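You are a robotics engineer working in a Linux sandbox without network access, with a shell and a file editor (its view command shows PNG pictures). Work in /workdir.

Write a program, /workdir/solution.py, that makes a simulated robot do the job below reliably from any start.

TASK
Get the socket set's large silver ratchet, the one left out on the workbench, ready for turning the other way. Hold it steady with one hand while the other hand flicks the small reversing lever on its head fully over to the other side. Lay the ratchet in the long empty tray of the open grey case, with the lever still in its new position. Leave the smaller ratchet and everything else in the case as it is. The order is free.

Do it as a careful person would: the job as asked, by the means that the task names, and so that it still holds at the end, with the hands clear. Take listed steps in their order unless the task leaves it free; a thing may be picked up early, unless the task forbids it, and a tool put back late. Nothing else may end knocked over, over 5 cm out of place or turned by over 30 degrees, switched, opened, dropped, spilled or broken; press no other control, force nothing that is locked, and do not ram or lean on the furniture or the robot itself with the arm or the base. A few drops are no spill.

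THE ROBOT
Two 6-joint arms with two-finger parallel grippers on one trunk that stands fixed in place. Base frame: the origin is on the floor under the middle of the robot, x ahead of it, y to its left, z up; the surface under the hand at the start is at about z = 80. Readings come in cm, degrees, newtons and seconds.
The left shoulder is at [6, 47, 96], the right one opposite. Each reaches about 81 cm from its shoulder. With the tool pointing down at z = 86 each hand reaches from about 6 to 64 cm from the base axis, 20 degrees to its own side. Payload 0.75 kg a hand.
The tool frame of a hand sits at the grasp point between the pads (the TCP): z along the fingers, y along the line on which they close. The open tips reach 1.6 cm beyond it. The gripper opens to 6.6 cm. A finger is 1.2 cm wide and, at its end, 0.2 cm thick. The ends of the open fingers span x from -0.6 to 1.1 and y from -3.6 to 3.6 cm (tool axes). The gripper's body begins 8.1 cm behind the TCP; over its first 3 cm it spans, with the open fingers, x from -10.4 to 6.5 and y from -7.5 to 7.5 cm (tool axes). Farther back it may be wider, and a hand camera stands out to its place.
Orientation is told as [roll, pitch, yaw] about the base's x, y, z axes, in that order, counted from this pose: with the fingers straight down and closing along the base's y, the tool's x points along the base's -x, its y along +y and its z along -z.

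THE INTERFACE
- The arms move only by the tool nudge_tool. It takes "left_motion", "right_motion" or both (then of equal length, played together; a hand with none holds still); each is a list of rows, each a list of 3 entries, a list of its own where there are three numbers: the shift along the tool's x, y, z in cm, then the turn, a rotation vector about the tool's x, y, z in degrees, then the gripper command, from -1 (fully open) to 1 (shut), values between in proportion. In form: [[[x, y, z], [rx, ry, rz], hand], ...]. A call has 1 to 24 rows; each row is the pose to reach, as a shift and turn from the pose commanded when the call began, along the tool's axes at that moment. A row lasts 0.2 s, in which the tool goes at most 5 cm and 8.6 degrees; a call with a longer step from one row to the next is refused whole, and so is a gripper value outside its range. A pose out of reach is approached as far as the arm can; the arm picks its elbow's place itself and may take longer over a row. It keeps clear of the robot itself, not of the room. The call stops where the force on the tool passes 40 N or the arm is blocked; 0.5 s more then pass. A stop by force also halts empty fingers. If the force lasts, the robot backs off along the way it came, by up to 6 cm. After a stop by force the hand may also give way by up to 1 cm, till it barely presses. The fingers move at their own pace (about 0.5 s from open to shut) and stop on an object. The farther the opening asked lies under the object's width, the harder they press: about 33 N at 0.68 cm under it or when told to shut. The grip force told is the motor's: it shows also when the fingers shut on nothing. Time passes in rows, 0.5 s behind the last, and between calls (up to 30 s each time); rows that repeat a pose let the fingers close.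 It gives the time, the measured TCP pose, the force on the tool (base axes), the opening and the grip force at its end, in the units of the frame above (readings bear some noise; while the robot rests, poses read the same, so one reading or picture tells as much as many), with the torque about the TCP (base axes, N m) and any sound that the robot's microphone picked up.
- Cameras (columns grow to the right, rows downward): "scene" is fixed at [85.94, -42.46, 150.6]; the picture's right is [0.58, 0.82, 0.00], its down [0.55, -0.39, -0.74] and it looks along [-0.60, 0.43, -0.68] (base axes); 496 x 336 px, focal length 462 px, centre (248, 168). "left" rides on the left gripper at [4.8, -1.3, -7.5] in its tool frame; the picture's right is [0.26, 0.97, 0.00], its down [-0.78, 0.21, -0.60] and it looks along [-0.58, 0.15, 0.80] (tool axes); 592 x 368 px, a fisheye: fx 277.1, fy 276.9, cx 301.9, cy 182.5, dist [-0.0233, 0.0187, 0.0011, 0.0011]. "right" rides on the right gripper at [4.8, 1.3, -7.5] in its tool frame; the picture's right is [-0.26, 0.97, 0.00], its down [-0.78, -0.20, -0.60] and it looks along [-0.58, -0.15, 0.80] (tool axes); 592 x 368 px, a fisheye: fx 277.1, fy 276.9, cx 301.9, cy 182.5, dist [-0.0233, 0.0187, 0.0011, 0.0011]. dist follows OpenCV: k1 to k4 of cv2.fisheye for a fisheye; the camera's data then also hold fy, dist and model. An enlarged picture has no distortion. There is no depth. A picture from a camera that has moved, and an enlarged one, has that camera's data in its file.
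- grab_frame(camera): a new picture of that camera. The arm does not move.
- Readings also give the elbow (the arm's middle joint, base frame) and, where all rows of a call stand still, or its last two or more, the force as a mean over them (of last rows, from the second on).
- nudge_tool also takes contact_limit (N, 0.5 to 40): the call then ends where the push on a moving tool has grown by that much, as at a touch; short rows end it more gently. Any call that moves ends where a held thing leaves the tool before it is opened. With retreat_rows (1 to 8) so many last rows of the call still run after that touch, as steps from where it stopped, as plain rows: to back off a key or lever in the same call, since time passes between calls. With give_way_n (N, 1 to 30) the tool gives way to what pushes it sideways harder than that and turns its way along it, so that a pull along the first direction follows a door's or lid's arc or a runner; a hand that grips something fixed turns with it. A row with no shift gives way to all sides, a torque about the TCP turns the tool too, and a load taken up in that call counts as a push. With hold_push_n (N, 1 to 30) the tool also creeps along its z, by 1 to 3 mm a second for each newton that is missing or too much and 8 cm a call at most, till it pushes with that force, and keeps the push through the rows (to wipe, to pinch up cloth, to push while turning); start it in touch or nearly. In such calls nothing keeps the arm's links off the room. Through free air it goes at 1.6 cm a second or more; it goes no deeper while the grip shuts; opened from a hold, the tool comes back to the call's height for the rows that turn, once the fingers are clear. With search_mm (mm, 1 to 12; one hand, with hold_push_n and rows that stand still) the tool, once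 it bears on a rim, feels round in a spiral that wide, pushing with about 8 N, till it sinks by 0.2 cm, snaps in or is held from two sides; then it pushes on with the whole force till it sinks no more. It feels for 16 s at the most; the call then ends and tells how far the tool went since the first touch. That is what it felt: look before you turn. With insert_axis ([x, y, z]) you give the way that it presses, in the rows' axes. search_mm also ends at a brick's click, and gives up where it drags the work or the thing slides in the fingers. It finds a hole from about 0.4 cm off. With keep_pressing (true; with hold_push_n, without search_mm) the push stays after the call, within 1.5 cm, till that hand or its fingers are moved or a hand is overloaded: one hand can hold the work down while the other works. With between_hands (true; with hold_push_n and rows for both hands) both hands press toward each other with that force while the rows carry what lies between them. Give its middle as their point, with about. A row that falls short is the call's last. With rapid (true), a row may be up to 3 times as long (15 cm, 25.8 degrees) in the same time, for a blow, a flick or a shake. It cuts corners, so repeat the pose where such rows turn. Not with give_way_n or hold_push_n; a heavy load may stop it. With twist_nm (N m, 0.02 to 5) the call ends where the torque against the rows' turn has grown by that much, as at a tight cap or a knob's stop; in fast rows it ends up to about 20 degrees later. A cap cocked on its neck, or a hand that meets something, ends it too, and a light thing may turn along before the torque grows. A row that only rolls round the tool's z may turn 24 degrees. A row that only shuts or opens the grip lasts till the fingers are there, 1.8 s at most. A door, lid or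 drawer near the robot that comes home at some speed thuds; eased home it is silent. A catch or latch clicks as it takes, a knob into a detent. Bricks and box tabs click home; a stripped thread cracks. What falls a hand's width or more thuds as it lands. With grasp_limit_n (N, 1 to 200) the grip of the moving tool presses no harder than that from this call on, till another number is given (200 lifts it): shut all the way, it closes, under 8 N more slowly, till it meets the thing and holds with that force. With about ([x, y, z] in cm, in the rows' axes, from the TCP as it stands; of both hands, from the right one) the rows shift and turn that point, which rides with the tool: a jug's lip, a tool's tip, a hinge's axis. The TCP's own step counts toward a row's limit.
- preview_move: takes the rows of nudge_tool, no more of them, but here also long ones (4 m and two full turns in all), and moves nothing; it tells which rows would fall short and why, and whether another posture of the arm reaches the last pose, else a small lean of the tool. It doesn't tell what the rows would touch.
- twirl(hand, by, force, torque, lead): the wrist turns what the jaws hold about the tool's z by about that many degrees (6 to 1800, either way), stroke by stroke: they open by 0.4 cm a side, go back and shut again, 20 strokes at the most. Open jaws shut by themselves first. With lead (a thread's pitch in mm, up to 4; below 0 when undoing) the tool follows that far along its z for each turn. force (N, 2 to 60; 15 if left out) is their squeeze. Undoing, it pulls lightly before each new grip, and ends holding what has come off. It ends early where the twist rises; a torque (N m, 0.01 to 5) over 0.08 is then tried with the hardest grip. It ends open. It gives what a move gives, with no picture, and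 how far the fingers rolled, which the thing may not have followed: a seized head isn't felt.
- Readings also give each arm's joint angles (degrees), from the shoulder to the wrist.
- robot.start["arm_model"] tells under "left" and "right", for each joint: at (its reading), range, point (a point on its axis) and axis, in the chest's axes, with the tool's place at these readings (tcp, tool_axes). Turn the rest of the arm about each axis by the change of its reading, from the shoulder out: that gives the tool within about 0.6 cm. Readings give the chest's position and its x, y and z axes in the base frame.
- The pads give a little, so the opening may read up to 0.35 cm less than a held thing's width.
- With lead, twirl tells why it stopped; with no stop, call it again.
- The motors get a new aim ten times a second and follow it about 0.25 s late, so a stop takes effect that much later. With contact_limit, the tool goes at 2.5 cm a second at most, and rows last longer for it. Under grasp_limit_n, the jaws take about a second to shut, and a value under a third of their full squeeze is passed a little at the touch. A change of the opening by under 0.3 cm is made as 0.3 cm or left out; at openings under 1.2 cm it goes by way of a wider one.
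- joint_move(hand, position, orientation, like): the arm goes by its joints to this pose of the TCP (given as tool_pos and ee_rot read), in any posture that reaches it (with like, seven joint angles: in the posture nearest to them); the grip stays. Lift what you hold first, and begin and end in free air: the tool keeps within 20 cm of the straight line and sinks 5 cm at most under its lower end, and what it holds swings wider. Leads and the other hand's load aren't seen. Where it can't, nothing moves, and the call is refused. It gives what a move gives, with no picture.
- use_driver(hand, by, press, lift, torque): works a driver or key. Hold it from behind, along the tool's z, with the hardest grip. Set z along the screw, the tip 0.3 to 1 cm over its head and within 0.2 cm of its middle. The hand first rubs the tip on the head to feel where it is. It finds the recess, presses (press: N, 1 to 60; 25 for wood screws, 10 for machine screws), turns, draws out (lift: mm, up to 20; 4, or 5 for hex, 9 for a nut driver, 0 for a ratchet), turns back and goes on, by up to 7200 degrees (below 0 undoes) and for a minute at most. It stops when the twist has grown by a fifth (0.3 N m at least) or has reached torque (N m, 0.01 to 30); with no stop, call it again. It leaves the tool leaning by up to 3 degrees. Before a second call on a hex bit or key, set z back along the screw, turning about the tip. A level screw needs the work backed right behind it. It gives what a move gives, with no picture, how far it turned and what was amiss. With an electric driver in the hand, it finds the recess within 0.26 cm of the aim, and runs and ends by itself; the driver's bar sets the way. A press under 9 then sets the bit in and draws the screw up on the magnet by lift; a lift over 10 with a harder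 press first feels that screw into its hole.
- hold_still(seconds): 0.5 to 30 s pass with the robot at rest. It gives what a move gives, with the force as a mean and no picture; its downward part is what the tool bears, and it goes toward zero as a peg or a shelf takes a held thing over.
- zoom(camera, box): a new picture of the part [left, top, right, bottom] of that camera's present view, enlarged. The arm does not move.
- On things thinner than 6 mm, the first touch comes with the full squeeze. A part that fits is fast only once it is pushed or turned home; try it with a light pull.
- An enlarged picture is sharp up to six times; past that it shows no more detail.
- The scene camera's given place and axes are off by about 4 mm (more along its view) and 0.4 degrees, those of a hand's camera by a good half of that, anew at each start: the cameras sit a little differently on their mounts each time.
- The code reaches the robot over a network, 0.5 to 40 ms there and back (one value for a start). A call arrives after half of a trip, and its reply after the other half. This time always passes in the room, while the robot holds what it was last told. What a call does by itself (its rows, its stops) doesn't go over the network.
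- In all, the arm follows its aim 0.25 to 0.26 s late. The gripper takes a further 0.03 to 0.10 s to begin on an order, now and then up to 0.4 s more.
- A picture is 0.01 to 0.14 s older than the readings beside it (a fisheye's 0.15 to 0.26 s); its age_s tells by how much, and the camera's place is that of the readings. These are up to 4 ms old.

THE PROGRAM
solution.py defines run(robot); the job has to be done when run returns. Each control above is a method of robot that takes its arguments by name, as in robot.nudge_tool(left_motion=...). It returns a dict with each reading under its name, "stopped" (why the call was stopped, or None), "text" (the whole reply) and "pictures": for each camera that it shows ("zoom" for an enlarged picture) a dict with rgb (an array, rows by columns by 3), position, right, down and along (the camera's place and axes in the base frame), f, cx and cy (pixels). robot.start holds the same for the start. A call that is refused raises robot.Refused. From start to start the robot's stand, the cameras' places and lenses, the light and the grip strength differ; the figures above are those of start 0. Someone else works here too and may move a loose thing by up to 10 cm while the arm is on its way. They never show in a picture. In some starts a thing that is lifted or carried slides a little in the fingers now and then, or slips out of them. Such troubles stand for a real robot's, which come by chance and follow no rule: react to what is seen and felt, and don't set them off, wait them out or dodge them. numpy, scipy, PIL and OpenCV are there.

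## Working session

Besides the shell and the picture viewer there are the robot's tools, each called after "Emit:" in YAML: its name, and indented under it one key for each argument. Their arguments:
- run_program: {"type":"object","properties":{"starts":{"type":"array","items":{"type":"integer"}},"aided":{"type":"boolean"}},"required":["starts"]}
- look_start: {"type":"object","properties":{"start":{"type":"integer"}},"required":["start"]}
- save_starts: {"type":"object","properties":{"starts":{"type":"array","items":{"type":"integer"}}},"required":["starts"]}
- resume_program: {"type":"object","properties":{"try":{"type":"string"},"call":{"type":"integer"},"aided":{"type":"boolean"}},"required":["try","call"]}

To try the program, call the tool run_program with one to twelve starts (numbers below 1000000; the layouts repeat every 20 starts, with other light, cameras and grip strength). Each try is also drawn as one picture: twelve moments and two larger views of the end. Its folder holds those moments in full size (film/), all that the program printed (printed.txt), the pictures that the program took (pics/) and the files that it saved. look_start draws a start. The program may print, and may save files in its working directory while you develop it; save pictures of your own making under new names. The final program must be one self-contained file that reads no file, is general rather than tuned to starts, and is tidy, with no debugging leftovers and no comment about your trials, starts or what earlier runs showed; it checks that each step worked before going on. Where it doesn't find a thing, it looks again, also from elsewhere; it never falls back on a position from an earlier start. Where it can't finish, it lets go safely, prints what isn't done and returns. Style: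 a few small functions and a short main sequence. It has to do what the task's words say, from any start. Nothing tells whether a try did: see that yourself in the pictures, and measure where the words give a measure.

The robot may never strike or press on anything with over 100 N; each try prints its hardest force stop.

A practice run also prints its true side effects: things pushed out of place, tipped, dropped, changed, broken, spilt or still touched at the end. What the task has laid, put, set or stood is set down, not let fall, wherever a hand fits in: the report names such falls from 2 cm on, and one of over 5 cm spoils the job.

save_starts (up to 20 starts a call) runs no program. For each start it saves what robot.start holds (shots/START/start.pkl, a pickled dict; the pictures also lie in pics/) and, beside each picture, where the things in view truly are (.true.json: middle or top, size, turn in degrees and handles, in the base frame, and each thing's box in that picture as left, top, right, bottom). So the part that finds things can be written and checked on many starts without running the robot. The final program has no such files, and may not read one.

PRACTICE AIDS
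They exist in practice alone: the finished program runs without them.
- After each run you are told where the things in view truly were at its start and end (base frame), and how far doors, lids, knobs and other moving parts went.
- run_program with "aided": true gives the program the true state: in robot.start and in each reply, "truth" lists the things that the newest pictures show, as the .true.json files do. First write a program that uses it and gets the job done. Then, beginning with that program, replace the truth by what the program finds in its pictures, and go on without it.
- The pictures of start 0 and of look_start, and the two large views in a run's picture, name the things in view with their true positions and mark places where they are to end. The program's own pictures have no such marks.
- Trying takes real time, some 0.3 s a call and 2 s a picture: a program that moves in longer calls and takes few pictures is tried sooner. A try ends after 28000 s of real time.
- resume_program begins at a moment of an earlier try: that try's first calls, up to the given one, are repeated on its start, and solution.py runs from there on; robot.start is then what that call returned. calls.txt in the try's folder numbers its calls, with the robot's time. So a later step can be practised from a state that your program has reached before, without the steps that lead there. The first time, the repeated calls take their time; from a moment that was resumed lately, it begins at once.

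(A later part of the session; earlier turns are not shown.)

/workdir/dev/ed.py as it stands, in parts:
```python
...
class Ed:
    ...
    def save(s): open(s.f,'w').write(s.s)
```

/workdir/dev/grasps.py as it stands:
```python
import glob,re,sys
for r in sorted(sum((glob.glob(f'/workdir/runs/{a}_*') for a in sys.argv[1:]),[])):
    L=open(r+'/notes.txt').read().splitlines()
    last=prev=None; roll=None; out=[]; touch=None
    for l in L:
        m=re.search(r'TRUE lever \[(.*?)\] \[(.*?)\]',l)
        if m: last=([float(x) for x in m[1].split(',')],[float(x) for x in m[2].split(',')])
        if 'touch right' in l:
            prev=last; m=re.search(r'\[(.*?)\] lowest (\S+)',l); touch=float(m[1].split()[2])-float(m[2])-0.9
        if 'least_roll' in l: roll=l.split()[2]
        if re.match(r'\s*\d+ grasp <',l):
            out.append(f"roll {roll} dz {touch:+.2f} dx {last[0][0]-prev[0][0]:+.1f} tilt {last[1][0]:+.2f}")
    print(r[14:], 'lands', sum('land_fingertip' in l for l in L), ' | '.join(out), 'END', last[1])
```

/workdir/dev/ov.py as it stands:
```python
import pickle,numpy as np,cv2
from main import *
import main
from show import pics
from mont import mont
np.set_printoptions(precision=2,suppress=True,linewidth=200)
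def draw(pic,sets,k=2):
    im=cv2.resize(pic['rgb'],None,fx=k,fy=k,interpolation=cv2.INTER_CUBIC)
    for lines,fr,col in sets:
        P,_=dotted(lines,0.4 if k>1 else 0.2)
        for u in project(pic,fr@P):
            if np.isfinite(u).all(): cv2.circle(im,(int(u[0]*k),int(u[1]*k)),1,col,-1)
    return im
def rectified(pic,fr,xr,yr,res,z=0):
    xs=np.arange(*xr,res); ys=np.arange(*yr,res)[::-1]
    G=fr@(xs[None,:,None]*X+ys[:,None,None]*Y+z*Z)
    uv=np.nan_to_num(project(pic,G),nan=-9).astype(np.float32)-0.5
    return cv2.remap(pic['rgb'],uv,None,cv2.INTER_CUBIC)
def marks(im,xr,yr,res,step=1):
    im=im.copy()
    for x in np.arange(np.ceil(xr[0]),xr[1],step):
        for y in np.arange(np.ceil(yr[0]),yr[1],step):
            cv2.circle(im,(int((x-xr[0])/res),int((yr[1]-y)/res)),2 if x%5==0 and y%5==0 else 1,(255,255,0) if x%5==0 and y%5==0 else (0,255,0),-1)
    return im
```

Emit:
run_program:
  starts: [22,26,7,18,19,27,30,41]
  aided: true

```text
start 22: the program ran to its end; ended at 148 s after 111 calls; force stops 0; side effects: none; picture: runs/018_start22/film.png
truly, at the start (base frame, cm): large ratchet middle [39.5, -4.4, 81.3], turned -80.0 degrees; large ratchet reversing lever middle [38.3, 1.5, 82.5], turned to -24.0 degrees (shut -24.0, open 24.0); case parts tray top [61.9, 0.0, 80.8], turned -90.0 degrees; large ratchet release button middle [38.0, 3.8, 82.6], slid to -0.0 (shut 0.0, open 0.2); quarter drive socket middle [56.4, -21.8, 82.6], turned -21.0 degrees; quarter drive socket middle [57.9, -21.8, 82.6], turned -173.0 degrees; quarter drive socket middle [59.4, -21.8, 82.6], turned 159.0 degrees; quarter drive socket middle [60.9, -21.8, 82.6], turned -12.0 degrees; quarter drive socket middle [62.5, -21.8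, 82.6], turned 81.0 degrees; quarter drive socket middle [56.4, 22.0, 82.6], turned 98.0 degrees; quarter drive socket middle [64.2, -21.8, 82.6], turned 153.0 degrees; quarter drive socket middle [57.8, 22.0, 82.6], turned -9.0 degrees; quarter drive socket middle [59.2, 22.0, 82.6], turned 36.0 degrees; quarter drive socket middle [66.0, -21.8, 82.6], turned 87.0 degrees; quarter drive socket middle [60.7, 22.0, 82.6], turned -105.0 degrees; quarter drive socket middle [67.9, -21.8, 82.6], turned -115.0 degrees
truly, at the end (base frame, cm): large ratchet middle [62.7, -5.9, 82.0], turned -92.0 degrees; large ratchet reversing lever middle [63.5, 0.2, 82.7], turned to 24.0 degrees (shut -24.0, open 24.0); case parts tray top [61.9, 0.0, 80.8], turned -90.0 degrees; quarter drive socket middle [56.4, -21.8, 82.6], turned -21.0 degrees; quarter drive socket middle [56.4, 22.0, 82.6], turned 98.0 degrees; quarter drive socket middle [57.9, -21.8, 82.6], turned -173.0 degrees; quarter drive socket middle [57.8, 22.0, 82.6], turned -9.0 degrees; quarter drive socket middle [59.2, 22.0, 82.6], turned 36.0 degrees; quarter drive socket middle [59.4, -21.8, 82.6], turned 159.0 degrees; quarter drive socket middle [60.7, 22.0, 82.6], turned -105.0 degrees; quarter drive socket middle [60.9, -21.8, 82.6], turned -12.0 degrees; flange nut middle [61.0, 28.2, 82.3], turned -90.0 degrees; quarter drive socket middle [62.4, 22.0, 82.6], turned 90.0 degrees; quarter drive socket middle [62.5, -21.8, 82.6], turned 81.0 degrees; quarter drive socket middle [64.2, -21.8, 82.6], turned 153.0 degrees; quarter drive socket middle [64.1, 22.0, 82.6], turned 88.0 degrees
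truly, parts that move: large ratchet reversing lever turns from -24 (shut) to 24 (open) degrees: -24 at the start, -24 to 24 on the way, 24 at the end; large ratchet release button slides from 0 (shut) to 2 (open) mm: -0 at the start, -0 to -0 on the way, -0 at the end; large ratchet square drive turns from 0 (shut) to 360 (open) degrees: -0.1 at the start, -0.1 to -0.1 on the way, -0.1 at the end
The lever was seen to be over before the carry, but is out of sight as the ratchet lies now.
Done: the lever is reversed and the ratchet lies in the tray.

start 26: the program ran to its end; ended at 207 s after 174 calls; force stops 0; side effects: none; picture: runs/018_start26/film.png
truly, at the start (base frame, cm): large ratchet middle [44.5, -19.4, 81.3], turned -80.0 degrees; large ratchet reversing lever middle [43.3, -13.5, 82.5], turned to -24.0 degrees (shut -24.0, open 24.0); case parts tray top [66.9, -15.0, 80.8], turned -90.0 degrees; large ratchet release button middle [43.0, -11.1, 82.6], slid to -0.0 (shut 0.0, open 0.2); quarter drive socket middle [61.4, -36.8, 82.6], turned -21.0 degrees; quarter drive socket middle [62.9, -36.8, 82.6], turned -173.0 degrees; quarter drive socket middle [64.4, -36.8, 82.6], turned 159.0 degrees; quarter drive socket middle [61.4, 7.0, 82.6], turned 98.0 degrees; quarter drive socket middle [65.9, -36.8, 82.6], turned -12.0 degrees; quarter drive socket middle [62.8, 7.0, 82.6], turned -9.0 degrees; bench parts drawer middle [46.7, 7.2, 67.6], slid to 0.0 (shut 0.0, open 33.0); quarter drive socket middle [67.5, -36.8, 82.6], turned 81.0 degrees; quarter drive socket middle [64.2, 7.0, 82.6], turned 36.0 degrees; quarter drive socket middle [69.2, -36.8, 82.6], turned 153.0 degrees; quarter drive socket middle [65.7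, 7.0, 82.6], turned -105.0 degrees; quarter drive socket middle [71.0, -36.8, 82.6], turned 87.0 degrees
truly, at the end (base frame, cm): large ratchet middle [67.0, -20.4, 82.1], turned -89.0 degrees; large ratchet reversing lever middle [67.0, -14.3, 83.3], turned to 24.0 degrees (shut -24.0, open 24.0); case parts tray top [66.9, -15.0, 80.8], turned -90.0 degrees; bench parts drawer middle [46.7, 7.2, 67.6], slid to 0.0 (shut 0.0, open 33.0); quarter drive socket middle [61.4, 7.0, 82.6], turned 98.0 degrees
truly, parts that move: large ratchet reversing lever turns from -24 (shut) to 24 (open) degrees: -24 at the start, -24 to 24 on the way, 24 at the end; large ratchet release button slides from 0 (shut) to 2 (open) mm: -0 at the start, -0 to -0 on the way, -0 at the end; bench parts drawer slides from 0 (shut) to 330 (open) mm: 0 at the start, 0 to 0 on the way, 0 at the end; small ratchet reversing lever turns from -24 (shut) to 24 (open) degrees: -24 at the start, -24 to -24 on the way, -24 at the end
Done: the lever is reversed and the ratchet lies in the tray.

start 7: the program ran to its end; ended at 208 s after 169 calls; force stops 0; side effects: none; picture: runs/018_start7/film.png
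truly, at the start (base frame, cm): large ratchet middle [39.5, -4.4, 81.3], turned -80.0 degrees; large ratchet reversing lever middle [38.3, 1.5, 82.5], turned to -24.0 degrees (shut -24.0, open 24.0); case parts tray top [61.9, 0.0, 80.8], turned -90.0 degrees; large ratchet release button middle [38.0, 3.8, 82.6], slid to -0.0 (shut 0.0, open 0.2); quarter drive socket middle [56.4, -21.8, 82.6], turned -21.0 degrees; quarter drive socket middle [57.9, -21.8, 82.6], turned -173.0 degrees; quarter drive socket middle [56.4, 22.0, 82.6], turned 98.0 degrees; quarter drive socket middle [57.8, 22.0, 82.6], turned -9.0 degrees; quarter drive socket middle [59.4, -21.8, 82.6], turned 159.0 degrees; quarter drive socket middle [59.2, 22.0, 82.6], turned 36.0 degrees; quarter drive socket middle [60.9, -21.8, 82.6], turned -12.0 degrees; quarter drive socket middle [60.7, 22.0, 82.6], turned -105.0 degrees; quarter drive socket middle [62.5, -21.8, 82.6], turned 81.0 degrees; quarter drive socket middle [62.4, 22.0, 82.6], turned 90.0 degrees; quarter drive socket middle [64.2, -21.8, 82.6], turned 153.0 degrees; flange nut middle [61.0, 28.2, 82.3], turned -90.0 degrees
truly, at the end (base frame, cm): large ratchet middle [61.5, -4.9, 82.0], turned -87.0 degrees; large ratchet reversing lever middle [61.9, 1.2, 82.7], turned to 24.0 degrees (shut -24.0, open 24.0); case parts tray top [61.9, 0.0, 80.8], turned -90.0 degrees; quarter drive socket middle [56.4, 22.0, 82.6], turned 98.0 degrees; quarter drive socket middle [56.4, -21.8, 82.6], turned -21.0 degrees; quarter drive socket middle [57.8, 22.0, 82.6], turned -9.0 degrees; quarter drive socket middle [57.9, -21.8, 82.6], turned -173.0 degrees; quarter drive socket middle [59.2, 22.0, 82.6], turned 36.0 degrees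; quarter drive socket middle [59.4, -21.8, 82.6], turned 159.0 degrees; quarter drive socket middle [60.7, 22.0, 82.6], turned -105.0 degrees; flange nut middle [61.0, 28.2, 82.3], turned -90.0 degrees; quarter drive socket middle [60.9, -21.8, 82.6], turned -12.0 degrees; quarter drive socket middle [62.3, 22.0, 82.6], turned 90.0 degrees; quarter drive socket middle [62.5, -21.8, 82.6], turned 81.0 degrees; quarter drive socket middle [64.1, 22.0, 82.6], turned 88.0 degrees; quarter drive socket middle [64.2, -21.8, 82.6], turned 153.0 degrees
truly, parts that move: large ratchet reversing lever turns from -24 (shut) to 24 (open) degrees: -24 at the start, -24 to 24 on the way, 24 at the end; large ratchet release button slides from 0 (shut) to 2 (open) mm: -0 at the start, -0 to -0 on the way, -0 at the end; large ratchet square drive turns from 0 (shut) to 360 (open) degrees: -0.5 at the start, -0.5 to -0.5 on the way, -0.5 at the end
A step failed: the ratchet has slipped out of the hand
The lever was seen to be over before the carry, but is out of sight as the ratchet lies now.
Done: the lever is reversed and the ratchet lies in the tray.

start 18: the program ran to its end; ended at 150 s after 115 calls; force stops 0; side effects: none; picture: runs/018_start18/film.png
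truly, at the start (base frame, cm): large ratchet middle [39.5, -9.4, 81.3], turned -80.0 degrees; large ratchet reversing lever middle [38.3, -3.5, 82.5], turned to -24.0 degrees (shut -24.0, open 24.0); case parts tray top [61.9, -5.0, 80.8], turned -90.0 degrees; large ratchet release button middle [38.0, -1.2, 82.6], slid to -0.0 (shut 0.0, open 0.2); quarter drive socket middle [56.4, 17.0, 82.6], turned 98.0 degrees; quarter drive socket middle [57.8, 17.0, 82.6], turned -9.0 degrees; quarter drive socket middle [59.2, 17.0, 82.6], turned 36.0 degrees; quarter drive socket middle [60.7, 17.0, 82.6], turned -105.0 degrees; quarter drive socket middle [62.4, 17.0, 82.6], turned 90.0 degrees; flange nut middle [61.0, 23.2, 82.3], turned -90.0 degrees; quarter drive socket middle [64.1, 17.0, 82.6], turned 88.0 degrees; quarter drive socket middle [56.4, -26.8, 82.6], turned -21.0 degrees; quarter drive socket middle [66.0, 17.0, 82.6], turned 89.0 degrees; quarter drive socket middle [57.9, -26.8, 82.6], turned -173.0 degrees; quarter drive socket middle [59.4, -26.8, 82.6], turned 159.0 degrees; quarter drive socket middle [67.9, 17.0, 82.6], turned -42.0 degrees
truly, at the end (base frame, cm): large ratchet middle [62.0, -10.8, 82.1], turned -90.0 degrees; large ratchet reversing lever middle [62.2, -4.8, 83.3], turned to 24.0 degrees (shut -24.0, open 24.0); case parts tray top [61.9, -5.0, 80.8], turned -90.0 degrees; quarter drive socket middle [56.4, -26.8, 82.6], turned -21.0 degrees; quarter drive socket middle [56.4, 17.0, 82.6], turned 98.0 degrees; quarter drive socket middle [57.9, -26.8, 82.6], turned -173.0 degrees; quarter drive socket middle [57.8, 17.0, 82.6], turned -9.0 degrees; quarter drive socket middle [59.4, -26.8, 82.6], turned 159.0 degrees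; quarter drive socket middle [59.2, 17.0, 82.6], turned 36.0 degrees; quarter drive socket middle [60.9, -26.8, 82.6], turned -12.0 degrees; flange nut middle [61.0, 23.2, 82.3], turned -90.0 degrees; quarter drive socket middle [60.7, 17.0, 82.6], turned -105.0 degrees; quarter drive socket middle [62.5, -26.8, 82.6], turned 81.0 degrees; quarter drive socket middle [62.4, 17.0, 82.6], turned 90.0 degrees; quarter drive socket middle [64.2, -26.8, 82.6], turned 153.0 degrees; quarter drive socket middle [64.1, 17.0, 82.6], turned 88.0 degrees
truly, parts that move: large ratchet reversing lever turns from -24 (shut) to 24 (open) degrees: -24 at the start, -24 to 24 on the way, 24 at the end; large ratchet release button slides from 0 (shut) to 2 (open) mm: -0 at the start, -0 to -0 on the way, -0 at the end; small ratchet reversing lever turns from -24 (shut) to 24 (open) degrees: -24 at the start, -24 to -24 on the way, -24 at the end
Done: the lever is reversed and the ratchet lies in the tray.

start 19: the program ran to its end; ended at 149 s after 117 calls; force stops 0; side effects: none; picture: runs/018_start19/film.png
truly, at the start (base frame, cm): large ratchet middle [39.5, -9.4, 81.3], turned -80.0 degrees; large ratchet reversing lever middle [38.3, -3.5, 82.5], turned to -24.0 degrees (shut -24.0, open 24.0); case parts tray top [61.9, -5.0, 80.8], turned -90.0 degrees; large ratchet release button middle [38.0, -1.2, 82.6], slid to -0.0 (shut 0.0, open 0.2); quarter drive socket middle [56.4, -26.8, 82.6], turned -21.0 degrees; quarter drive socket middle [57.9, -26.8, 82.6], turned -173.0 degrees; quarter drive socket middle [59.4, -26.8, 82.6], turned 159.0 degrees; quarter drive socket middle [60.9, -26.8, 82.6], turned -12.0 degrees;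 quarter drive socket middle [56.4, 17.0, 82.6], turned 98.0 degrees; quarter drive socket middle [62.5, -26.8, 82.6], turned 81.0 degrees; quarter drive socket middle [57.8, 17.0, 82.6], turned -9.0 degrees; quarter drive socket middle [64.2, -26.8, 82.6], turned 153.0 degrees; quarter drive socket middle [59.2, 17.0, 82.6], turned 36.0 degrees; quarter drive socket middle [66.0, -26.8, 82.6], turned 87.0 degrees; quarter drive socket middle [60.7, 17.0, 82.6], turned -105.0 degrees; bench parts drawer middle [41.7, 17.2, 67.6], slid to 0.0 (shut 0.0, open 33.0)
truly, at the end (base frame, cm): large ratchet middle [61.9, -10.8, 82.1], turned -89.0 degrees; large ratchet reversing lever middle [61.9, -4.8, 83.3], turned to 24.0 degrees (shut -24.0, open 24.0); case parts tray top [61.9, -5.0, 80.8], turned -90.0 degrees; quarter drive socket middle [56.4, -26.8, 82.6], turned -21.0 degrees; quarter drive socket middle [57.9, -26.8, 82.6], turned -173.0 degrees; quarter drive socket middle [56.4, 17.0, 82.6], turned 98.0 degrees; bench parts drawer middle [41.7, 17.2, 67.6], slid to 0.0 (shut 0.0, open 33.0); quarter drive socket middle [57.8, 17.0, 82.6], turned -9.0 degrees; quarter drive socket middle [59.4, -26.8, 82.6], turned 159.0 degrees; quarter drive socket middle [59.2, 17.0, 82.6], turned 36.0 degrees; quarter drive socket middle [60.9, -26.8, 82.6], turned -12.0 degrees; quarter drive socket middle [60.7, 17.0, 82.6], turned -105.0 degrees; quarter drive socket middle [62.5, -26.8, 82.6], turned 81.0 degrees; bench tool drawer middle [41.7, -47.3, 67.6], slid to 0.0 (shut 0.0, open 33.0); quarter drive socket middle [62.4, 17.0, 82.6], turned 90.0 degrees; quarter drive socket middle [64.2, -26.8, 82.6], turned 153.0 degrees
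truly, parts that move: large ratchet reversing lever turns from -24 (shut) to 24 (open) degrees: -24 at the start, -24 to 24 on the way, 24 at the end; large ratchet release button slides from 0 (shut) to 2 (open) mm: -0 at the start, -0 to -0 on the way, -0 at the end; bench parts drawer slides from 0 (shut) to 330 (open) mm: 0 at the start, 0 to 0 on the way, 0 at the end; bench tool drawer slides from 0 (shut) to 330 (open) mm: 0 at the start, 0 to 0 on the way, 0 at the end; small ratchet reversing lever turns from -24 (shut) to 24 (open) degrees: -24 at the start, -24 to -24 on the way, -24 at the end
Done: the lever is reversed and the ratchet lies in the tray.

start 27: the program ran to its end; ended at 202 s after 160 calls; force stops 0; side effects: none; picture: runs/018_start27/film.png
truly, at the start (base frame, cm): large ratchet middle [39.5, -4.4, 81.3], turned -80.0 degrees; large ratchet reversing lever middle [38.3, 1.5, 82.5], turned to -24.0 degrees (shut -24.0, open 24.0); case parts tray top [61.9, 0.0, 80.8], turned -90.0 degrees; large ratchet release button middle [38.0, 3.9, 82.6], slid to -0.0 (shut 0.0, open 0.2); quarter drive socket middle [56.4, 22.0, 82.6], turned 98.0 degrees; quarter drive socket middle [57.8, 22.0, 82.6], turned -9.0 degrees; quarter drive socket middle [59.2, 22.0, 82.6], turned 36.0 degrees; quarter drive socket middle [56.4, -21.8, 82.6], turned -21.0 degrees; quarter drive socket middle [60.7, 22.0, 82.6], turned -105.0 degrees; quarter drive socket middle [57.9, -21.8, 82.6], turned -173.0 degrees; quarter drive socket middle [62.3, 22.0, 82.6], turned 90.0 degrees; quarter drive socket middle [59.4, -21.8, 82.6], turned 159.0 degrees; flange nut middle [61.0, 28.2, 82.3], turned -90.0 degrees; quarter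 drive socket middle [60.9, -21.8, 82.6], turned -12.0 degrees; quarter drive socket middle [64.1, 22.0, 82.6], turned 88.0 degrees; quarter drive socket middle [62.5, -21.8, 82.6], turned 81.0 degrees
truly, at the end (base frame, cm): large ratchet middle [61.5, -5.2, 81.7], turned -90.0 degrees; large ratchet reversing lever middle [61.3, 0.9, 81.0], turned to 23.8 degrees (shut -24.0, open 24.0); case parts tray top [61.9, 0.0, 80.8], turned -90.0 degrees; quarter drive socket middle [56.4, 22.0, 82.6], turned 98.0 degrees; quarter drive socket middle [56.4, -21.8, 82.6], turned -21.0 degrees; quarter drive socket middle [57.8, 22.0, 82.6], turned -9.0 degrees; quarter drive socket middle [57.9, -21.8, 82.6], turned -173.0 degrees; quarter drive socket middle [59.2, 22.0, 82.6], turned 36.0 degrees; quarter drive socket middle [59.4, -21.8, 82.6], turned 159.0 degrees; quarter drive socket middle [60.7, 22.0, 82.6], turned -105.0 degrees; quarter drive socket middle [60.9, -21.8, 82.6], turned -12.0 degrees; flange nut middle [61.0, 28.2, 82.3], turned -90.0 degrees; quarter drive socket middle [62.3, 22.0, 82.6], turned 90.0 degrees; quarter drive socket middle [62.5, -21.8, 82.6], turned 81.0 degrees; quarter drive socket middle [64.1, 22.0, 82.6], turned 88.0 degrees; quarter drive socket middle [64.2, -21.8, 82.6], turned 153.0 degrees
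truly, parts that move: large ratchet reversing lever turns from -24 (shut) to 24 (open) degrees: -24 at the start, -24 to 24 on the way, 23.8 at the end; large ratchet release button slides from 0 (shut) to 2 (open) mm: -0 at the start, -0 to -0 on the way, -0 at the end; large ratchet square drive turns from 0 (shut) to 360 (open) degrees: -0.1 at the start, -0.1 to -0.1 on the way, -0.1 at the end
A step failed: the ratchet has slipped out of the hand
The lever was seen to be over before the carry, but is out of sight as the ratchet lies now.
Done: the lever is reversed and the ratchet lies in the tray.

start 30: the program ran to its end; ended at 145 s after 112 calls; force stops 0; side effects: none; picture: runs/018_start30/film.png
truly, at the start (base frame, cm): large ratchet middle [39.5, -4.4, 81.3], turned -80.0 degrees; large ratchet reversing lever middle [38.3, 1.5, 82.5], turned to -24.0 degrees (shut -24.0, open 24.0); case parts tray top [61.9, 0.0, 80.8], turned -90.0 degrees; large ratchet release button middle [38.0, 3.8, 82.6], slid to -0.0 (shut 0.0, open 0.2); quarter drive socket middle [56.4, 22.0, 82.6], turned 98.0 degrees; quarter drive socket middle [57.8, 22.0, 82.6], turned -9.0 degrees; quarter drive socket middle [56.4, -21.8, 82.6], turned -21.0 degrees; quarter drive socket middle [59.2, 22.0, 82.6], turned 36.0 degrees; quarter drive socket middle [57.9, -21.8, 82.6], turned -173.0 degrees; quarter drive socket middle [60.7, 22.0, 82.6], turned -105.0 degrees; quarter drive socket middle [59.4, -21.8, 82.6], turned 159.0 degrees; quarter drive socket middle [62.4, 22.0, 82.6], turned 90.0 degrees; quarter drive socket middle [60.9, -21.8, 82.6], turned -12.0 degrees; flange nut middle [61.0, 28.2, 82.3], turned -90.0 degrees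; quarter drive socket middle [64.1, 22.0, 82.6], turned 88.0 degrees; quarter drive socket middle [62.5, -21.8, 82.6], turned 81.0 degrees
truly, at the end (base frame, cm): large ratchet middle [62.1, -5.7, 82.1], turned -89.0 degrees; large ratchet reversing lever middle [62.2, 0.3, 83.3], turned to 24.0 degrees (shut -24.0, open 24.0); case parts tray top [61.9, 0.0, 80.8], turned -90.0 degrees; quarter drive socket middle [56.4, 22.0, 82.6], turned 98.0 degrees; quarter drive socket middle [56.4, -21.8, 82.6], turned -21.0 degrees; quarter drive socket middle [57.8, 22.0, 82.6], turned -9.0 degrees; quarter drive socket middle [57.9, -21.8, 82.6], turned -173.0 degrees; quarter drive socket middle [59.2, 22.0, 82.6], turned 36.0 degrees; quarter drive socket middle [59.4, -21.8, 82.6], turned 159.0 degrees; quarter drive socket middle [60.7, 22.0, 82.6], turned -105.0 degrees; flange nut middle [61.0, 28.2, 82.3], turned -90.0 degrees; quarter drive socket middle [60.9, -21.8, 82.6], turned -12.0 degrees; wide stud washer middle [61.0, 28.2, 81.9], turned -90.0 degrees; quarter drive socket middle [62.4, 22.0, 82.6], turned 90.0 degrees; quarter drive socket middle [62.5, -21.8, 82.6], turned 81.0 degrees; quarter drive socket middle [64.1, 22.0, 82.6], turned 88.0 degrees
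truly, parts that move: large ratchet reversing lever turns from -24 (shut) to 24 (open) degrees: -24 at the start, -24 to 24 on the way, 24 at the end; large ratchet release button slides from 0 (shut) to 2 (open) mm: -0 at the start, -0 to -0 on the way, -0 at the end; small ratchet reversing lever turns from -24 (shut) to 24 (open) degrees: -24 at the start, -24 to -24 on the way, -24 at the end
Done: the lever is reversed and the ratchet lies in the tray.

start 41: the program ran to its end; ended at 529 s after 410 calls; force stops 0; side effects: none; picture: runs/018_start41/film.png
truly, at the start (base frame, cm): large ratchet middle [44.5, -19.4, 81.3], turned -80.0 degrees; large ratchet reversing lever middle [43.3, -13.5, 82.5], turned to -24.0 degrees (shut -24.0, open 24.0); case parts tray top [66.9, -15.0, 80.8], turned -90.0 degrees; large ratchet release button middle [43.0, -11.2, 82.6], slid to -0.0 (shut 0.0, open 0.2); quarter drive socket middle [61.4, 7.0, 82.6], turned 98.0 degrees; quarter drive socket middle [61.4, -36.8, 82.6], turned -21.0 degrees; quarter drive socket middle [62.8, 7.0, 82.6], turned -9.0 degrees; bench parts drawer middle [46.7, 7.2, 67.6], slid to 0.0 (shut 0.0, open 33.0); quarter drive socket middle [62.9, -36.8, 82.6], turned -173.0 degrees; quarter drive socket middle [64.2, 7.0, 82.6], turned 36.0 degrees; quarter drive socket middle [64.4, -36.8, 82.6], turned 159.0 degrees; quarter drive socket middle [65.7, 7.0, 82.6], turned -105.0 degrees; quarter drive socket middle [65.9, -36.8, 82.6], turned -12.0 degrees; flange nut middle [66.0, 13.2, 82.3], turned -90.0 degrees; quarter drive socket middle [67.4, 7.0, 82.6], turned 90.0 degrees; wide stud washer middle [66.0, 13.2, 81.9], turned -90.0 degrees
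truly, at the end (base frame, cm): large ratchet middle [45.7, -8.4, 81.2], turned -77.0 degrees; large ratchet reversing lever middle [43.7, -2.7, 81.9], turned to -24.0 degrees (shut -24.0, open 24.0); case parts tray top [66.9, -15.0, 80.8], turned -90.0 degrees; large ratchet release button middle [43.2, -0.4, 82.1], slid to -0.0 (shut 0.0, open 0.2); quarter drive socket middle [61.4, -36.8, 82.6], turned -21.0 degrees; quarter drive socket middle [62.9, -36.8, 82.6], turned -173.0 degrees; bench parts drawer middle [46.7, 7.2, 67.6], slid to 0.0 (shut 0.0, open 33.0); quarter drive socket middle [64.4, -36.8, 82.6], turned 159.0 degrees; quarter drive socket middle [61.4, 7.0, 82.6], turned 98.0 degrees; quarter drive socket middle [65.9, -36.8, 82.6], turned -12.0 degrees
truly, parts that move: large ratchet reversing lever turns from -24 (shut) to 24 (open) degrees: -24 at the start, -24 to -24 on the way, -24 at the end; large ratchet release button slides from 0 (shut) to 2 (open) mm: -0 at the start, -0 to -0 on the way, -0 at the end; bench parts drawer slides from 0 (shut) to 330 (open) mm: 0 at the start, 0 to 0 on the way, 0 at the end; large ratchet square drive turns from 0 (shut) to 360 (open) degrees: 0.1 at the start, 0.1 to 0.1 on the way, 0.1 at the end
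A step failed: the ratchet has slipped out of the hand
A step failed: the ratchet's head cannot be made out
A step failed: the ratchet's head cannot be made out
A step failed: the ratchet's head cannot be made out
A step failed: the ratchet's head cannot be made out
A step failed: the ratchet's head cannot be made out
A step failed: the ratchet's head cannot be made out
A step failed: the ratchet's head cannot be made out
Not done: the lever and the tray.
```

```bash
cd /workdir; python3 dev/grasps.py 018
```

```text
018_start18 lands 1 roll 0 dz +0.42 dx -0.1 tilt -0.01 | roll 18 dz +0.91 dx +0.0 tilt +0.00 END [0.0, -0.06, 1.0]
018_start19 lands 1 roll 0 dz +0.20 dx -0.3 tilt -0.07 | roll 15 dz +0.43 dx -0.2 tilt +0.00 END [0.0, -0.06, 1.0]
018_start22 lands 1 roll 0 dz +0.61 dx -0.2 tilt -0.03 | roll 24 dz +0.59 dx -0.1 tilt +0.00 END [0.72, -0.05, 0.69]
018_start26 lands 1 roll 0 dz -0.36 dx +0.0 tilt +0.01 | roll 0 dz -0.31 dx +0.2 tilt +0.04 | roll 18 dz +0.01 dx -0.4 tilt -0.04 END [0.0, -0.06, 1.0]
018_start27 lands 1 roll 0 dz +0.17 dx -0.2 tilt +0.00 | roll 24 dz +0.15 dx -0.1 tilt +0.00 | roll 24 dz +0.25 dx -0.1 tilt -0.07 END [-0.03, 0.01, -1.0]
018_start30 lands 1 roll 0 dz +0.33 dx -0.1 tilt +0.00 | roll 24 dz +0.60 dx +0.0 tilt +0.02 END [0.0, -0.06, 1.0]
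018_start41 lands 0 roll 0 dz -0.35 dx +0.1 tilt +0.01 | roll 0 dz -0.47 dx +0.1 tilt -0.70 | roll 0 dz -0.35 dx +0.1 tilt -0.70 | roll 0 dz -0.30 dx -0.2 tilt -0.72 | roll 0 dz -0.29 dx -0.1 tilt -0.70 | roll 0 dz -0.20 dx -0.1 tilt -0.71 | roll 0 dz -0.29 dx -0.1 tilt -0.70 | roll 0 dz -0.26 dx -0.2 tilt -0.70 | roll 0 dz -0.28 dx +0.3 tilt -0.70 END [-0.7, -0.19, 0.69]
018_start7 lands 1 roll 0 dz +0.05 dx -0.3 tilt -0.02 | roll 24 dz -0.03 dx -0.1 tilt +0.01 | roll 24 dz -0.42 dx -0.2 tilt +0.76 END [0.72, 0.0, 0.69]
```

```bash
cd /workdir; head -75 runs/018_start41/notes.txt | grep -v "search\|TRUE case\| fit " | cut -c1-170; echo; grep -v "search\|TRUE case\| fit " runs/018_start22/notes.txt | tail -42 | cut -c1-170
```

```text
  2     left at [ 25.8   26.09 100.06] miss [-0.2   0.09  0.06] lag [ 0.28 -0.11 -0.11 -0.63 -0.42  0.68] F [10.0, -6.4, 3.4] w 6.6
  3     left fingers 6.6 6.6 0.1 [ 25.78  26.1  100.07] [10.2, -5.3, 2.8]
  3 let_go None 
  4     right at [ 26.07 -26.07  99.99] miss [ 0.07 -0.07 -0.01] lag [ 0.12 -0.58  0.4   0.44 -0.15  0.24] F [12.9, 4.5, 4.3] w 6.6
  5     right fingers 6.6 6.6 0.1 [ 26.05 -26.07  99.97] [12.3, 3.3, 3.9]
  5 let_go None 
  6 TRUE ratchet [44.5, -19.4, 81.3] -80.0 3 [80.0, 82.7]
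  6 TRUE lever [43.4, -13.3, 82.4] [0.01, -0.06, 1.0] -24.0
  6 spot_tray <[ 68.16 -15.37  83.9 ] yaw -90.0 n [-0.  0.]> 
  7     right at [ 64.1  -21.41  93.25] miss [-0.06 -0.04 -0.65] lag [ 0.   -0.24  0.21 -0.26 -0.57 -0.04] F [-29.1, -7.6, -4.9] w 6.6
  8 see_tray <[ 67.41 -15.11  84.31] yaw -90.0 n [0. 0.]> skew [ 0.13 -0.67  2.51]
  8 least_roll 0 
  9     right at [ 45.23 -17.05  95.4 ] miss [-0.03 -0.06 -1.07] lag [ 0.1  -1.68  0.29  0.49  0.2  -0.01] F [19.2, 9.0, -0.5] w 6.6
 10 work_place <[43.86 -2.96 82.77] yaw -80.0 n [ 0.01 -0.06]> 
 10 least_roll 0 
 11     right at [ 44.79 -18.24  91.48] miss [-0.03  0.19  0.26] lag [-0.18 -1.76  0.95  0.61 -0.85 -0.42] F [18.4, 8.4, -1.4] w 6.6
 13     right at [ 44.81 -18.48  86.55] miss [0.07 0.03 0.45] lag [-0.25  0.44  0.85  0.77 -0.68 -0.62] F [4.6, 2.0, 6.7] w 6.6
 15     right fingers 3.0 3.0 0.1 [ 44.75 -18.52  86.36] [1.0, 0.3, 4.5]
 16     right at [ 44.61 -18.66  82.74] miss [-0.03 -0.15 -0.16] lag [-0.07  0.55  0.09 -0.03  0.07  0.13] F [0.4, 0.9, 4.3] w 3.0
 17     right fingers 2.0 2.0 0.0 [ 44.55 -18.74  82.61] [-5.4, -2.1, 2.6]
 18     right at [ 44.54 -18.77  82.51] miss [-0.01 -0.03  0.05] lag [-0.05  0.48  0.2   0.49 -0.28 -0.36] F [-1.5, -0.4, 5.3] w 2.0
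 19     right at [ 44.47 -18.8   82.33] miss [-0.07 -0.03 -0.03] lag [-0.03  0.46  0.18  0.53 -0.44 -0.35] F [-4.8, -1.5, 4.2] w 2.0
 20     right at [ 44.43 -18.78  82.07] miss [-0.04  0.02 -0.11] lag [-0.06  0.3   0.22  0.5  -0.48 -0.38] F [-5.7, -2.5, 4.8] w 2.0
 21     right at [ 44.46 -18.77  81.99] miss [0.03 0.01 0.07] lag [-0.06  0.33  0.32  0.57 -0.59 -0.32] F [-1.8, -1.0, 4.8] w 2.0
 22     right at [ 44.42 -18.8   81.74] miss [-0.04 -0.03 -0.1 ] lag [-0.03  0.21  0.31  0.55 -0.65 -0.3 ] F [-5.9, -3.3, 5.0] w 2.0
 23     right at [ 44.47 -18.76  81.68] miss [0.05 0.04 0.09] lag [-0.06  0.28  0.4   0.61 -0.66 -0.44] F [-8.6, -3.1, 6.3] w 1.96
 24     right at [ 44.51 -18.74  81.68] miss [0.04 0.02 0.15] lag [-0.04  0.45  0.39  0.52 -0.67 -0.36] F [-4.9, -2.3, 9.4] w 1.96
 25     right at [ 44.6  -18.7   81.65] miss [0.09 0.04 0.12] lag [ 0.02  0.55  0.41  0.25 -0.6  -0.12] F [0.3, -1.0, 8.5] w 1.96
 25 touch right True [ 44.6  -18.7   81.65] lowest 81.10
 27     right fingers 0 1.08 32.7 [ 44.58 -18.75  81.66] [3.1, 1.9, -0.1]
 29 TRUE ratchet [44.6, -19.5, 81.3] -80.0 3 [80.0, 82.7]
 29 TRUE lever [43.5, -13.4, 82.4] [0.01, -0.06, 1.0] -24.0
 29 grasp <[ 43.73 -13.24  82.44] yaw -80.5 n [ 0.01 -0.05]> 
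 30 !! stopped in row 3 (right hand): the held thing left the tool; the commanded pose is now the measured one []
 30     right at [ 44.48 -19.02  83.76] miss [-0.17 -0.3  -0.18] lag [0. 0. 0. 0. 0. 0.] F [-1.7, -0.3, -0.6] w 0.0
 30 transfer TROUBLE the ratchet has slipped out of the hand
 31     left at [25.8  26.32 99.75] miss [-0.2   0.32 -0.25] lag [ 0.72  1.13 -1.26 -0.78 -0.27  0.87] F [-8.4, 6.5, -3.6] w 6.6
 32     left fingers 6.6 6.6 0.0 [25.85 26.29 99.75] [-6.5, 4.1, -4.2]
 32 let_go None 
 33     right fingers 2.2 2.2 0.1 [ 44.47 -18.96  83.82] [2.7, 0.8, 0.4]
 34     right at [ 44.72 -20.92  87.38] miss [-0.1   0.01  0.09] lag [-0.16 -1.15 -0.25 -0.37  0.21  0.44] F [4.4, 3.2, -7.9] w 2.2
 35     right fingers 3.5 3.52 0.0 [ 44.74 -20.95  87.43] [5.7, 3.5, -7.2]
 36     right at [ 44.8  -22.47  89.74] miss [-0.2  -0.04 -0.29] lag [-0.14 -1.26 -0.57 -0.41  0.21  0.47] F [-1.6, 0.5, -8.8] w 3.52
 37     right fingers 6.6 6.6 0.0 [ 44.84 -22.5   89.83] [2.1, 0.3, -7.6]
 37 release None 
 38     right at [ 44.87 -22.49  91.79] miss [ 0.03  0.01 -0.21] lag [-0.18 -1.35 -0.62 -0.3   0.52  0.3 ] F [-2.8, 0.9, -9.8] w 6.6
 39     right at [ 25.96 -25.91 100.62] miss [-0.04  0.09  0.62] lag [-0.3  -0.3   0.32  0.05  0.55 -0.26] F [13.1, 5.9, 2.1] w 6.6
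 40     right fingers 6.6 6.6 0.1 [ 25.93 -25.92 100.6 ] [11.7, 5.3, 0.8]
 40 let_go None 
 41 TRUE ratchet [43.4, -19.9, 81.2] -79.0 46 [79.0, 83.4]
 41 TRUE lever [41.8, -13.8, 81.9] [-0.7, -0.16, 0.69] -24.0
 41 spot_tray <[ 68.16 -15.37  83.9 ] yaw -90.0 n [-0.  0.]> 
 42     right at [ 64.08 -21.47  94.22] miss [-0.08 -0.1   0.32] lag [-0.09  0.68 -1.01 -0.62  0.44  0.24] F [-27.5, -7.1, -4.4] w 6.6
 43 see_tray <[ 67.27 -15.14  84.33] yaw -90.0 n [0. 0.]> skew [ 0.78 -0.66  2.83]
 43 least_roll 0 
 44     right at [ 44.61 -17.66  95.56] miss [ 0.06 -0.17 -0.93] lag [ 0.14 -1.25  0.08  0.13  0.48  0.22] F [15.0, 6.6, -2.7] w 6.6

 79     right at [38.66 -3.35 81.91] miss [-0.01  0.01  0.08] lag [-0.18  0.75 -0.17  1.2  -0.44 -1.1 ] F [-7.7, -7.3, 7.1] w 2.0
 80     right at [38.71 -3.38 81.79] miss [-0.03 -0.04  0.05] lag [-0.2   0.9  -0.36  1.11 -0.3  -1.02] F [-7.0, -7.2, 6.6] w 2.0
 81     right at [38.82 -3.31 81.78] miss [0.03 0.06 0.16] lag [-0.15  1.03 -0.29  0.53 -0.43 -0.45] F [-10.7, -10.6, 10.3] w 2.01
 82     right at [38.87 -3.26 81.78] miss [-0.03  0.04  0.17] lag [-0.21  1.25 -0.39  0.34 -0.35 -0.29] F [-10.9, -11.7, 12.0] w 2.02
 82 touch right True [38.87 -3.26 81.78] lowest 80.29
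 84     right fingers 0 1.13 32.8 [39.   -3.16 81.91] [0.2, 0.2, 0.5]
 86 TRUE ratchet [39.6, -4.2, 81.4] -81.0 3 [80.0, 82.8]
 86 TRUE lever [38.6, 2.0, 82.4] [0.0, -0.06, 1.0] 24.0
 86 grasp <[38.74  2.43 81.52] yaw -81.4 n [ 0.01 -0.06]> 
 87     right at [36.87 -3.5  86.51] miss [ 0.18 -0.01 -0.52] lag [ 0.19 -2.09  0.15 -0.14  0.28  0.57] F [11.4, 13.9, -11.4] w 1.13
 88     right at [36.52 -3.67 86.69] miss [-0.17 -0.18 -0.34] lag [ 0.06 -2.27  0.18  1.71 -0.42 -1.26] F [3.2, 3.5, -12.8] w 1.13
 89 TRUE ratchet [37.0, -4.6, 86.1] -80.0 3 [84.9, 87.4]
 89 TRUE lever [35.9, 1.6, 87.1] [0.03, -0.04, 1.0] 24.0
 90     right at [59.22 -4.89 86.18] miss [-0.11 -0.04 -0.84] lag [-0.07 -0.31  0.16 -0.37 -0.6   0.57] F [-25.3, -18.0, -2.1] w 1.13
 91     right at [59.48 -4.85 86.75] miss [ 0.15  0.   -0.27] lag [ 0.18 -2.61  1.35  0.09 -1.35 -0.26] F [9.4, 5.3, -5.6] w 1.13
 92 TRUE ratchet [59.8, -5.8, 86.3] -89.0 4 [84.9, 87.7]
 92 TRUE lever [59.7, 0.5, 87.3] [0.02, -0.06, 1.0] 24.0
 93     right at [61.3  -4.78 82.86] miss [0.1  0.08 0.03] lag [-0.13 -0.26  0.05  0.43 -0.75 -0.55] F [-24.8, -15.0, 1.2] w 1.13
 94     right at [61.41 -4.66 82.7 ] miss [ 0.11  0.12 -0.01] lag [-0.13 -0.58  0.66  0.26 -0.77 -0.48] F [-24.9, -15.4, -0.2] w 1.13
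 95     right at [61.4  -4.65 82.59] miss [-0.01  0.01  0.04] lag [-0.1  -0.47  0.76  0.11 -0.92 -0.21] F [-18.8, -12.1, 2.0] w 1.13
 96     right at [61.42 -4.64 82.59] miss [0.02 0.01 0.15] lag [-0.12 -0.33  0.76  0.21 -0.95 -0.33] F [-12.8, -8.8, 4.3] w 1.13
 97     right at [61.44 -4.63 82.59] miss [0.02 0.01 0.15] lag [-0.09 -0.26  0.89  0.13 -1.12 -0.33] F [-19.7, -11.5, 3.9] w 1.13
 98     right at [61.52 -4.59 82.56] miss [0.08 0.04 0.12] lag [-0.08 -0.19  0.83 -0.01 -0.79 -0.11] F [1.4, -0.1, 4.7] w 1.13
 99     right at [61.54 -4.57 82.56] miss [0.02 0.02 0.15] lag [-0.06 -0.13  0.99 -0.07 -0.98 -0.15] F [-0.2, 1.0, 5.3] w 1.13
 99 touch right True [61.54 -4.57 82.56] lowest 80.72
101     right fingers 2.2 2.24 0.3 [61.77 -4.48 83.09] [9.1, 5.9, 0.9]
102     right at [60.12 -6.51 85.43] miss [-0.16  0.02 -0.76] lag [-0.09 -2.34  0.67 -0.16 -0.74 -0.24] F [25.2, 16.7, -4.8] w 2.23
103     right fingers 3.5 3.53 0.0 [60.13 -6.54 85.41] [25.2, 15.9, -4.8]
104     right at [58.99 -8.14 87.79] miss [-0.04 -0.06  0.05] lag [-0.09 -2.04  0.23 -0.07 -0.47 -0.07] F [23.3, 14.4, -4.4] w 3.53
105     right fingers 6.6 6.6 0.2 [59.08 -8.18 87.88] [20.4, 13.2, -3.5]
105 release None 
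106     right at [56.13 -2.92 94.56] miss [ 0.22 -0.07 -0.26] lag [ 0.07 -0.64 -0.16  0.04  0.26 -0.04] F [-14.4, -11.4, -5.0] w 6.6
107 TRUE ratchet [62.7, -5.9, 82.0] -92.0 46 [79.8, 84.2]
107 TRUE lever [63.4, 0.4, 82.7] [0.72, -0.05, 0.69] 24.0
107 transfer <[62.98  0.35 82.36] yaw -92.6 n [-0.   -0.05]> 
108 see_head TROUBLE the ratchet's head cannot be made out
109     left at [ 25.8   26.08 100.17] miss [-0.2   0.08  0.17] lag [ 0.15  1.06 -0.7  -0.52 -0.23  0.47] F [-10.9, 5.7, -5.7] w 5.39
110     left fingers 6.6 6.59 0.0 [ 25.82  26.05 100.19] [-5.2, 2.3, -3.5]
110 let_go None 
111     right at [ 26.05 -26.09 100.64] miss [ 0.05 -0.09  0.64] lag [ 0.24 -0.48  0.29 -0.12  0.16  0.47] F [11.6, 7.1, 0.6] w 6.6
112     right fingers 6.6 6.6 0.0 [ 26.03 -26.1  100.62] [10.1, 6.8, 0.6]
112 let_go None 
```

View /workdir/runs/018_start41/film.png

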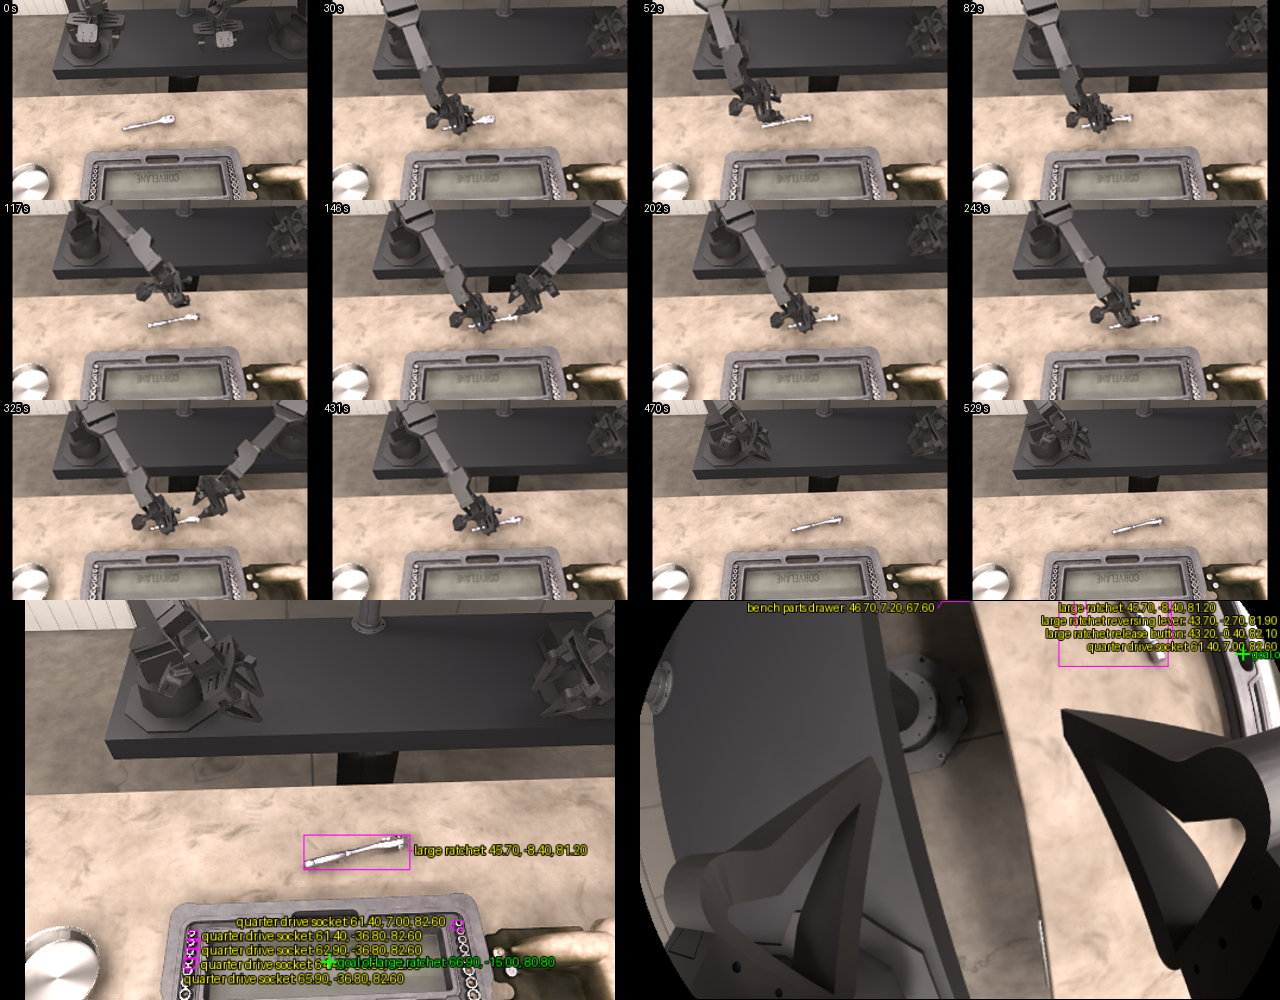

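```bash
cd /workdir; cat dev/zf.py; cat dev/data.py; python3 - <<'E'
import glob
from PIL import Image, ImageDraw
runs=['014_start7','014_start11','014_start26','017_start22','018_start7','018_start27','018_start30','018_start41']
W=440
m=Image.new('RGB',(W*4,W*2))
for i,r in enumerate(runs):
    f=sorted(glob.glob(f'runs/{r}/pics/*zoom*.png'))[-1]
    im=Image.open(f).convert('RGB').resize((W,W)); ImageDraw.Draw(im).text((4,4),r,fill='yellow')
    m.paste(im,(i%4*W,i//4*W))
m.save('pics/m.png')
E
```

```text
"""zf.py run:idx,idx ... -> overlay of logged fits on zoom pictures"""
import sys
from ov import *
def load(run):
    L=dict(pickle.load(open(f'/workdir/runs/{run}/log.pkl','rb')))
    F=pickle.load(open(f'/workdir/runs/{run}/fits.pkl','rb'))
    for _,f in F:
        for p in L[f['of']]['pictures'].values():
            if 'cam' in f: p.setdefault('raw',{k:p[k] for k in f['cam']}); p.update(f['cam'])
    return L,F
if __name__=='__main__':
    ims=[];lab=[]
    for arg in sys.argv[3:]:
        run,_,sel=arg.partition(':')
        L,F=load(run)
        tags=[t for t in L if t.endswith('z')]
        tags=[tags[int(i)] for i in sel.split(',')] if sel else tags
        for t in tags:
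            pic=L[t]['pictures']['zoom']
            sets=[(f['fit'][0],Frame(f['fit'][1],f['fit'][2]),(0,255,0)) for _,f in F if f['of']==t]
            ims.append(draw(pic,sets,1)); lab.append(run[4:]+' '+t)
    mont(ims,int(sys.argv[1]),int(sys.argv[2]),labels=lab,rgb=True)
from zf import *
import glob
def toolof(r,side): return Frame(r[side+'_tool_pos'],Rotation.from_euler('xyz',r[side+'_ee_rot'],degrees=True).as_matrix()@turn(Y,180))
def shots(run):
    """all hand pictures: dict(tag,side,pic,tool,width,truth,fits)"""
    log=pickle.load(open(f'/workdir/runs/{run}/log.pkl','rb')); F=pickle.load(open(f'/workdir/runs/{run}/fits.pkl','rb'))
    out=[];last=None;T={}
    for tag,r in log:
        if 'left_tool_pos' in r: last=r
        for t in r.get('truth') or []: T={**T,t['name']:t}
        side='left' if 'left' in tag else 'right' if 'right' in tag else None
        if side:
            out.append(dict(tag=tag,side=side,pic=list(r['pictures'].values())[0],tool=toolof(last,side),width=last[side+'_gripper_width'],T=T,
                fits=[(f['fit'][0],Frame(f['fit'][1],f['fit'][2])) for _,f in F if f['of']==tag]))
    return out
def true_ratchet(T):
    l=T['large ratchet reversing lever']; z=np.array(l['axis'],float); z/=np.linalg.norm(z)
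    x=turn(Z,T['large ratchet']['yaw'])@X; x[2]=-(x[:2]@z[:2])/z[2]; x/=np.linalg.norm(x)
    return Frame(l['pivot'],np.c_[x,np.cross(z,x),z])
```

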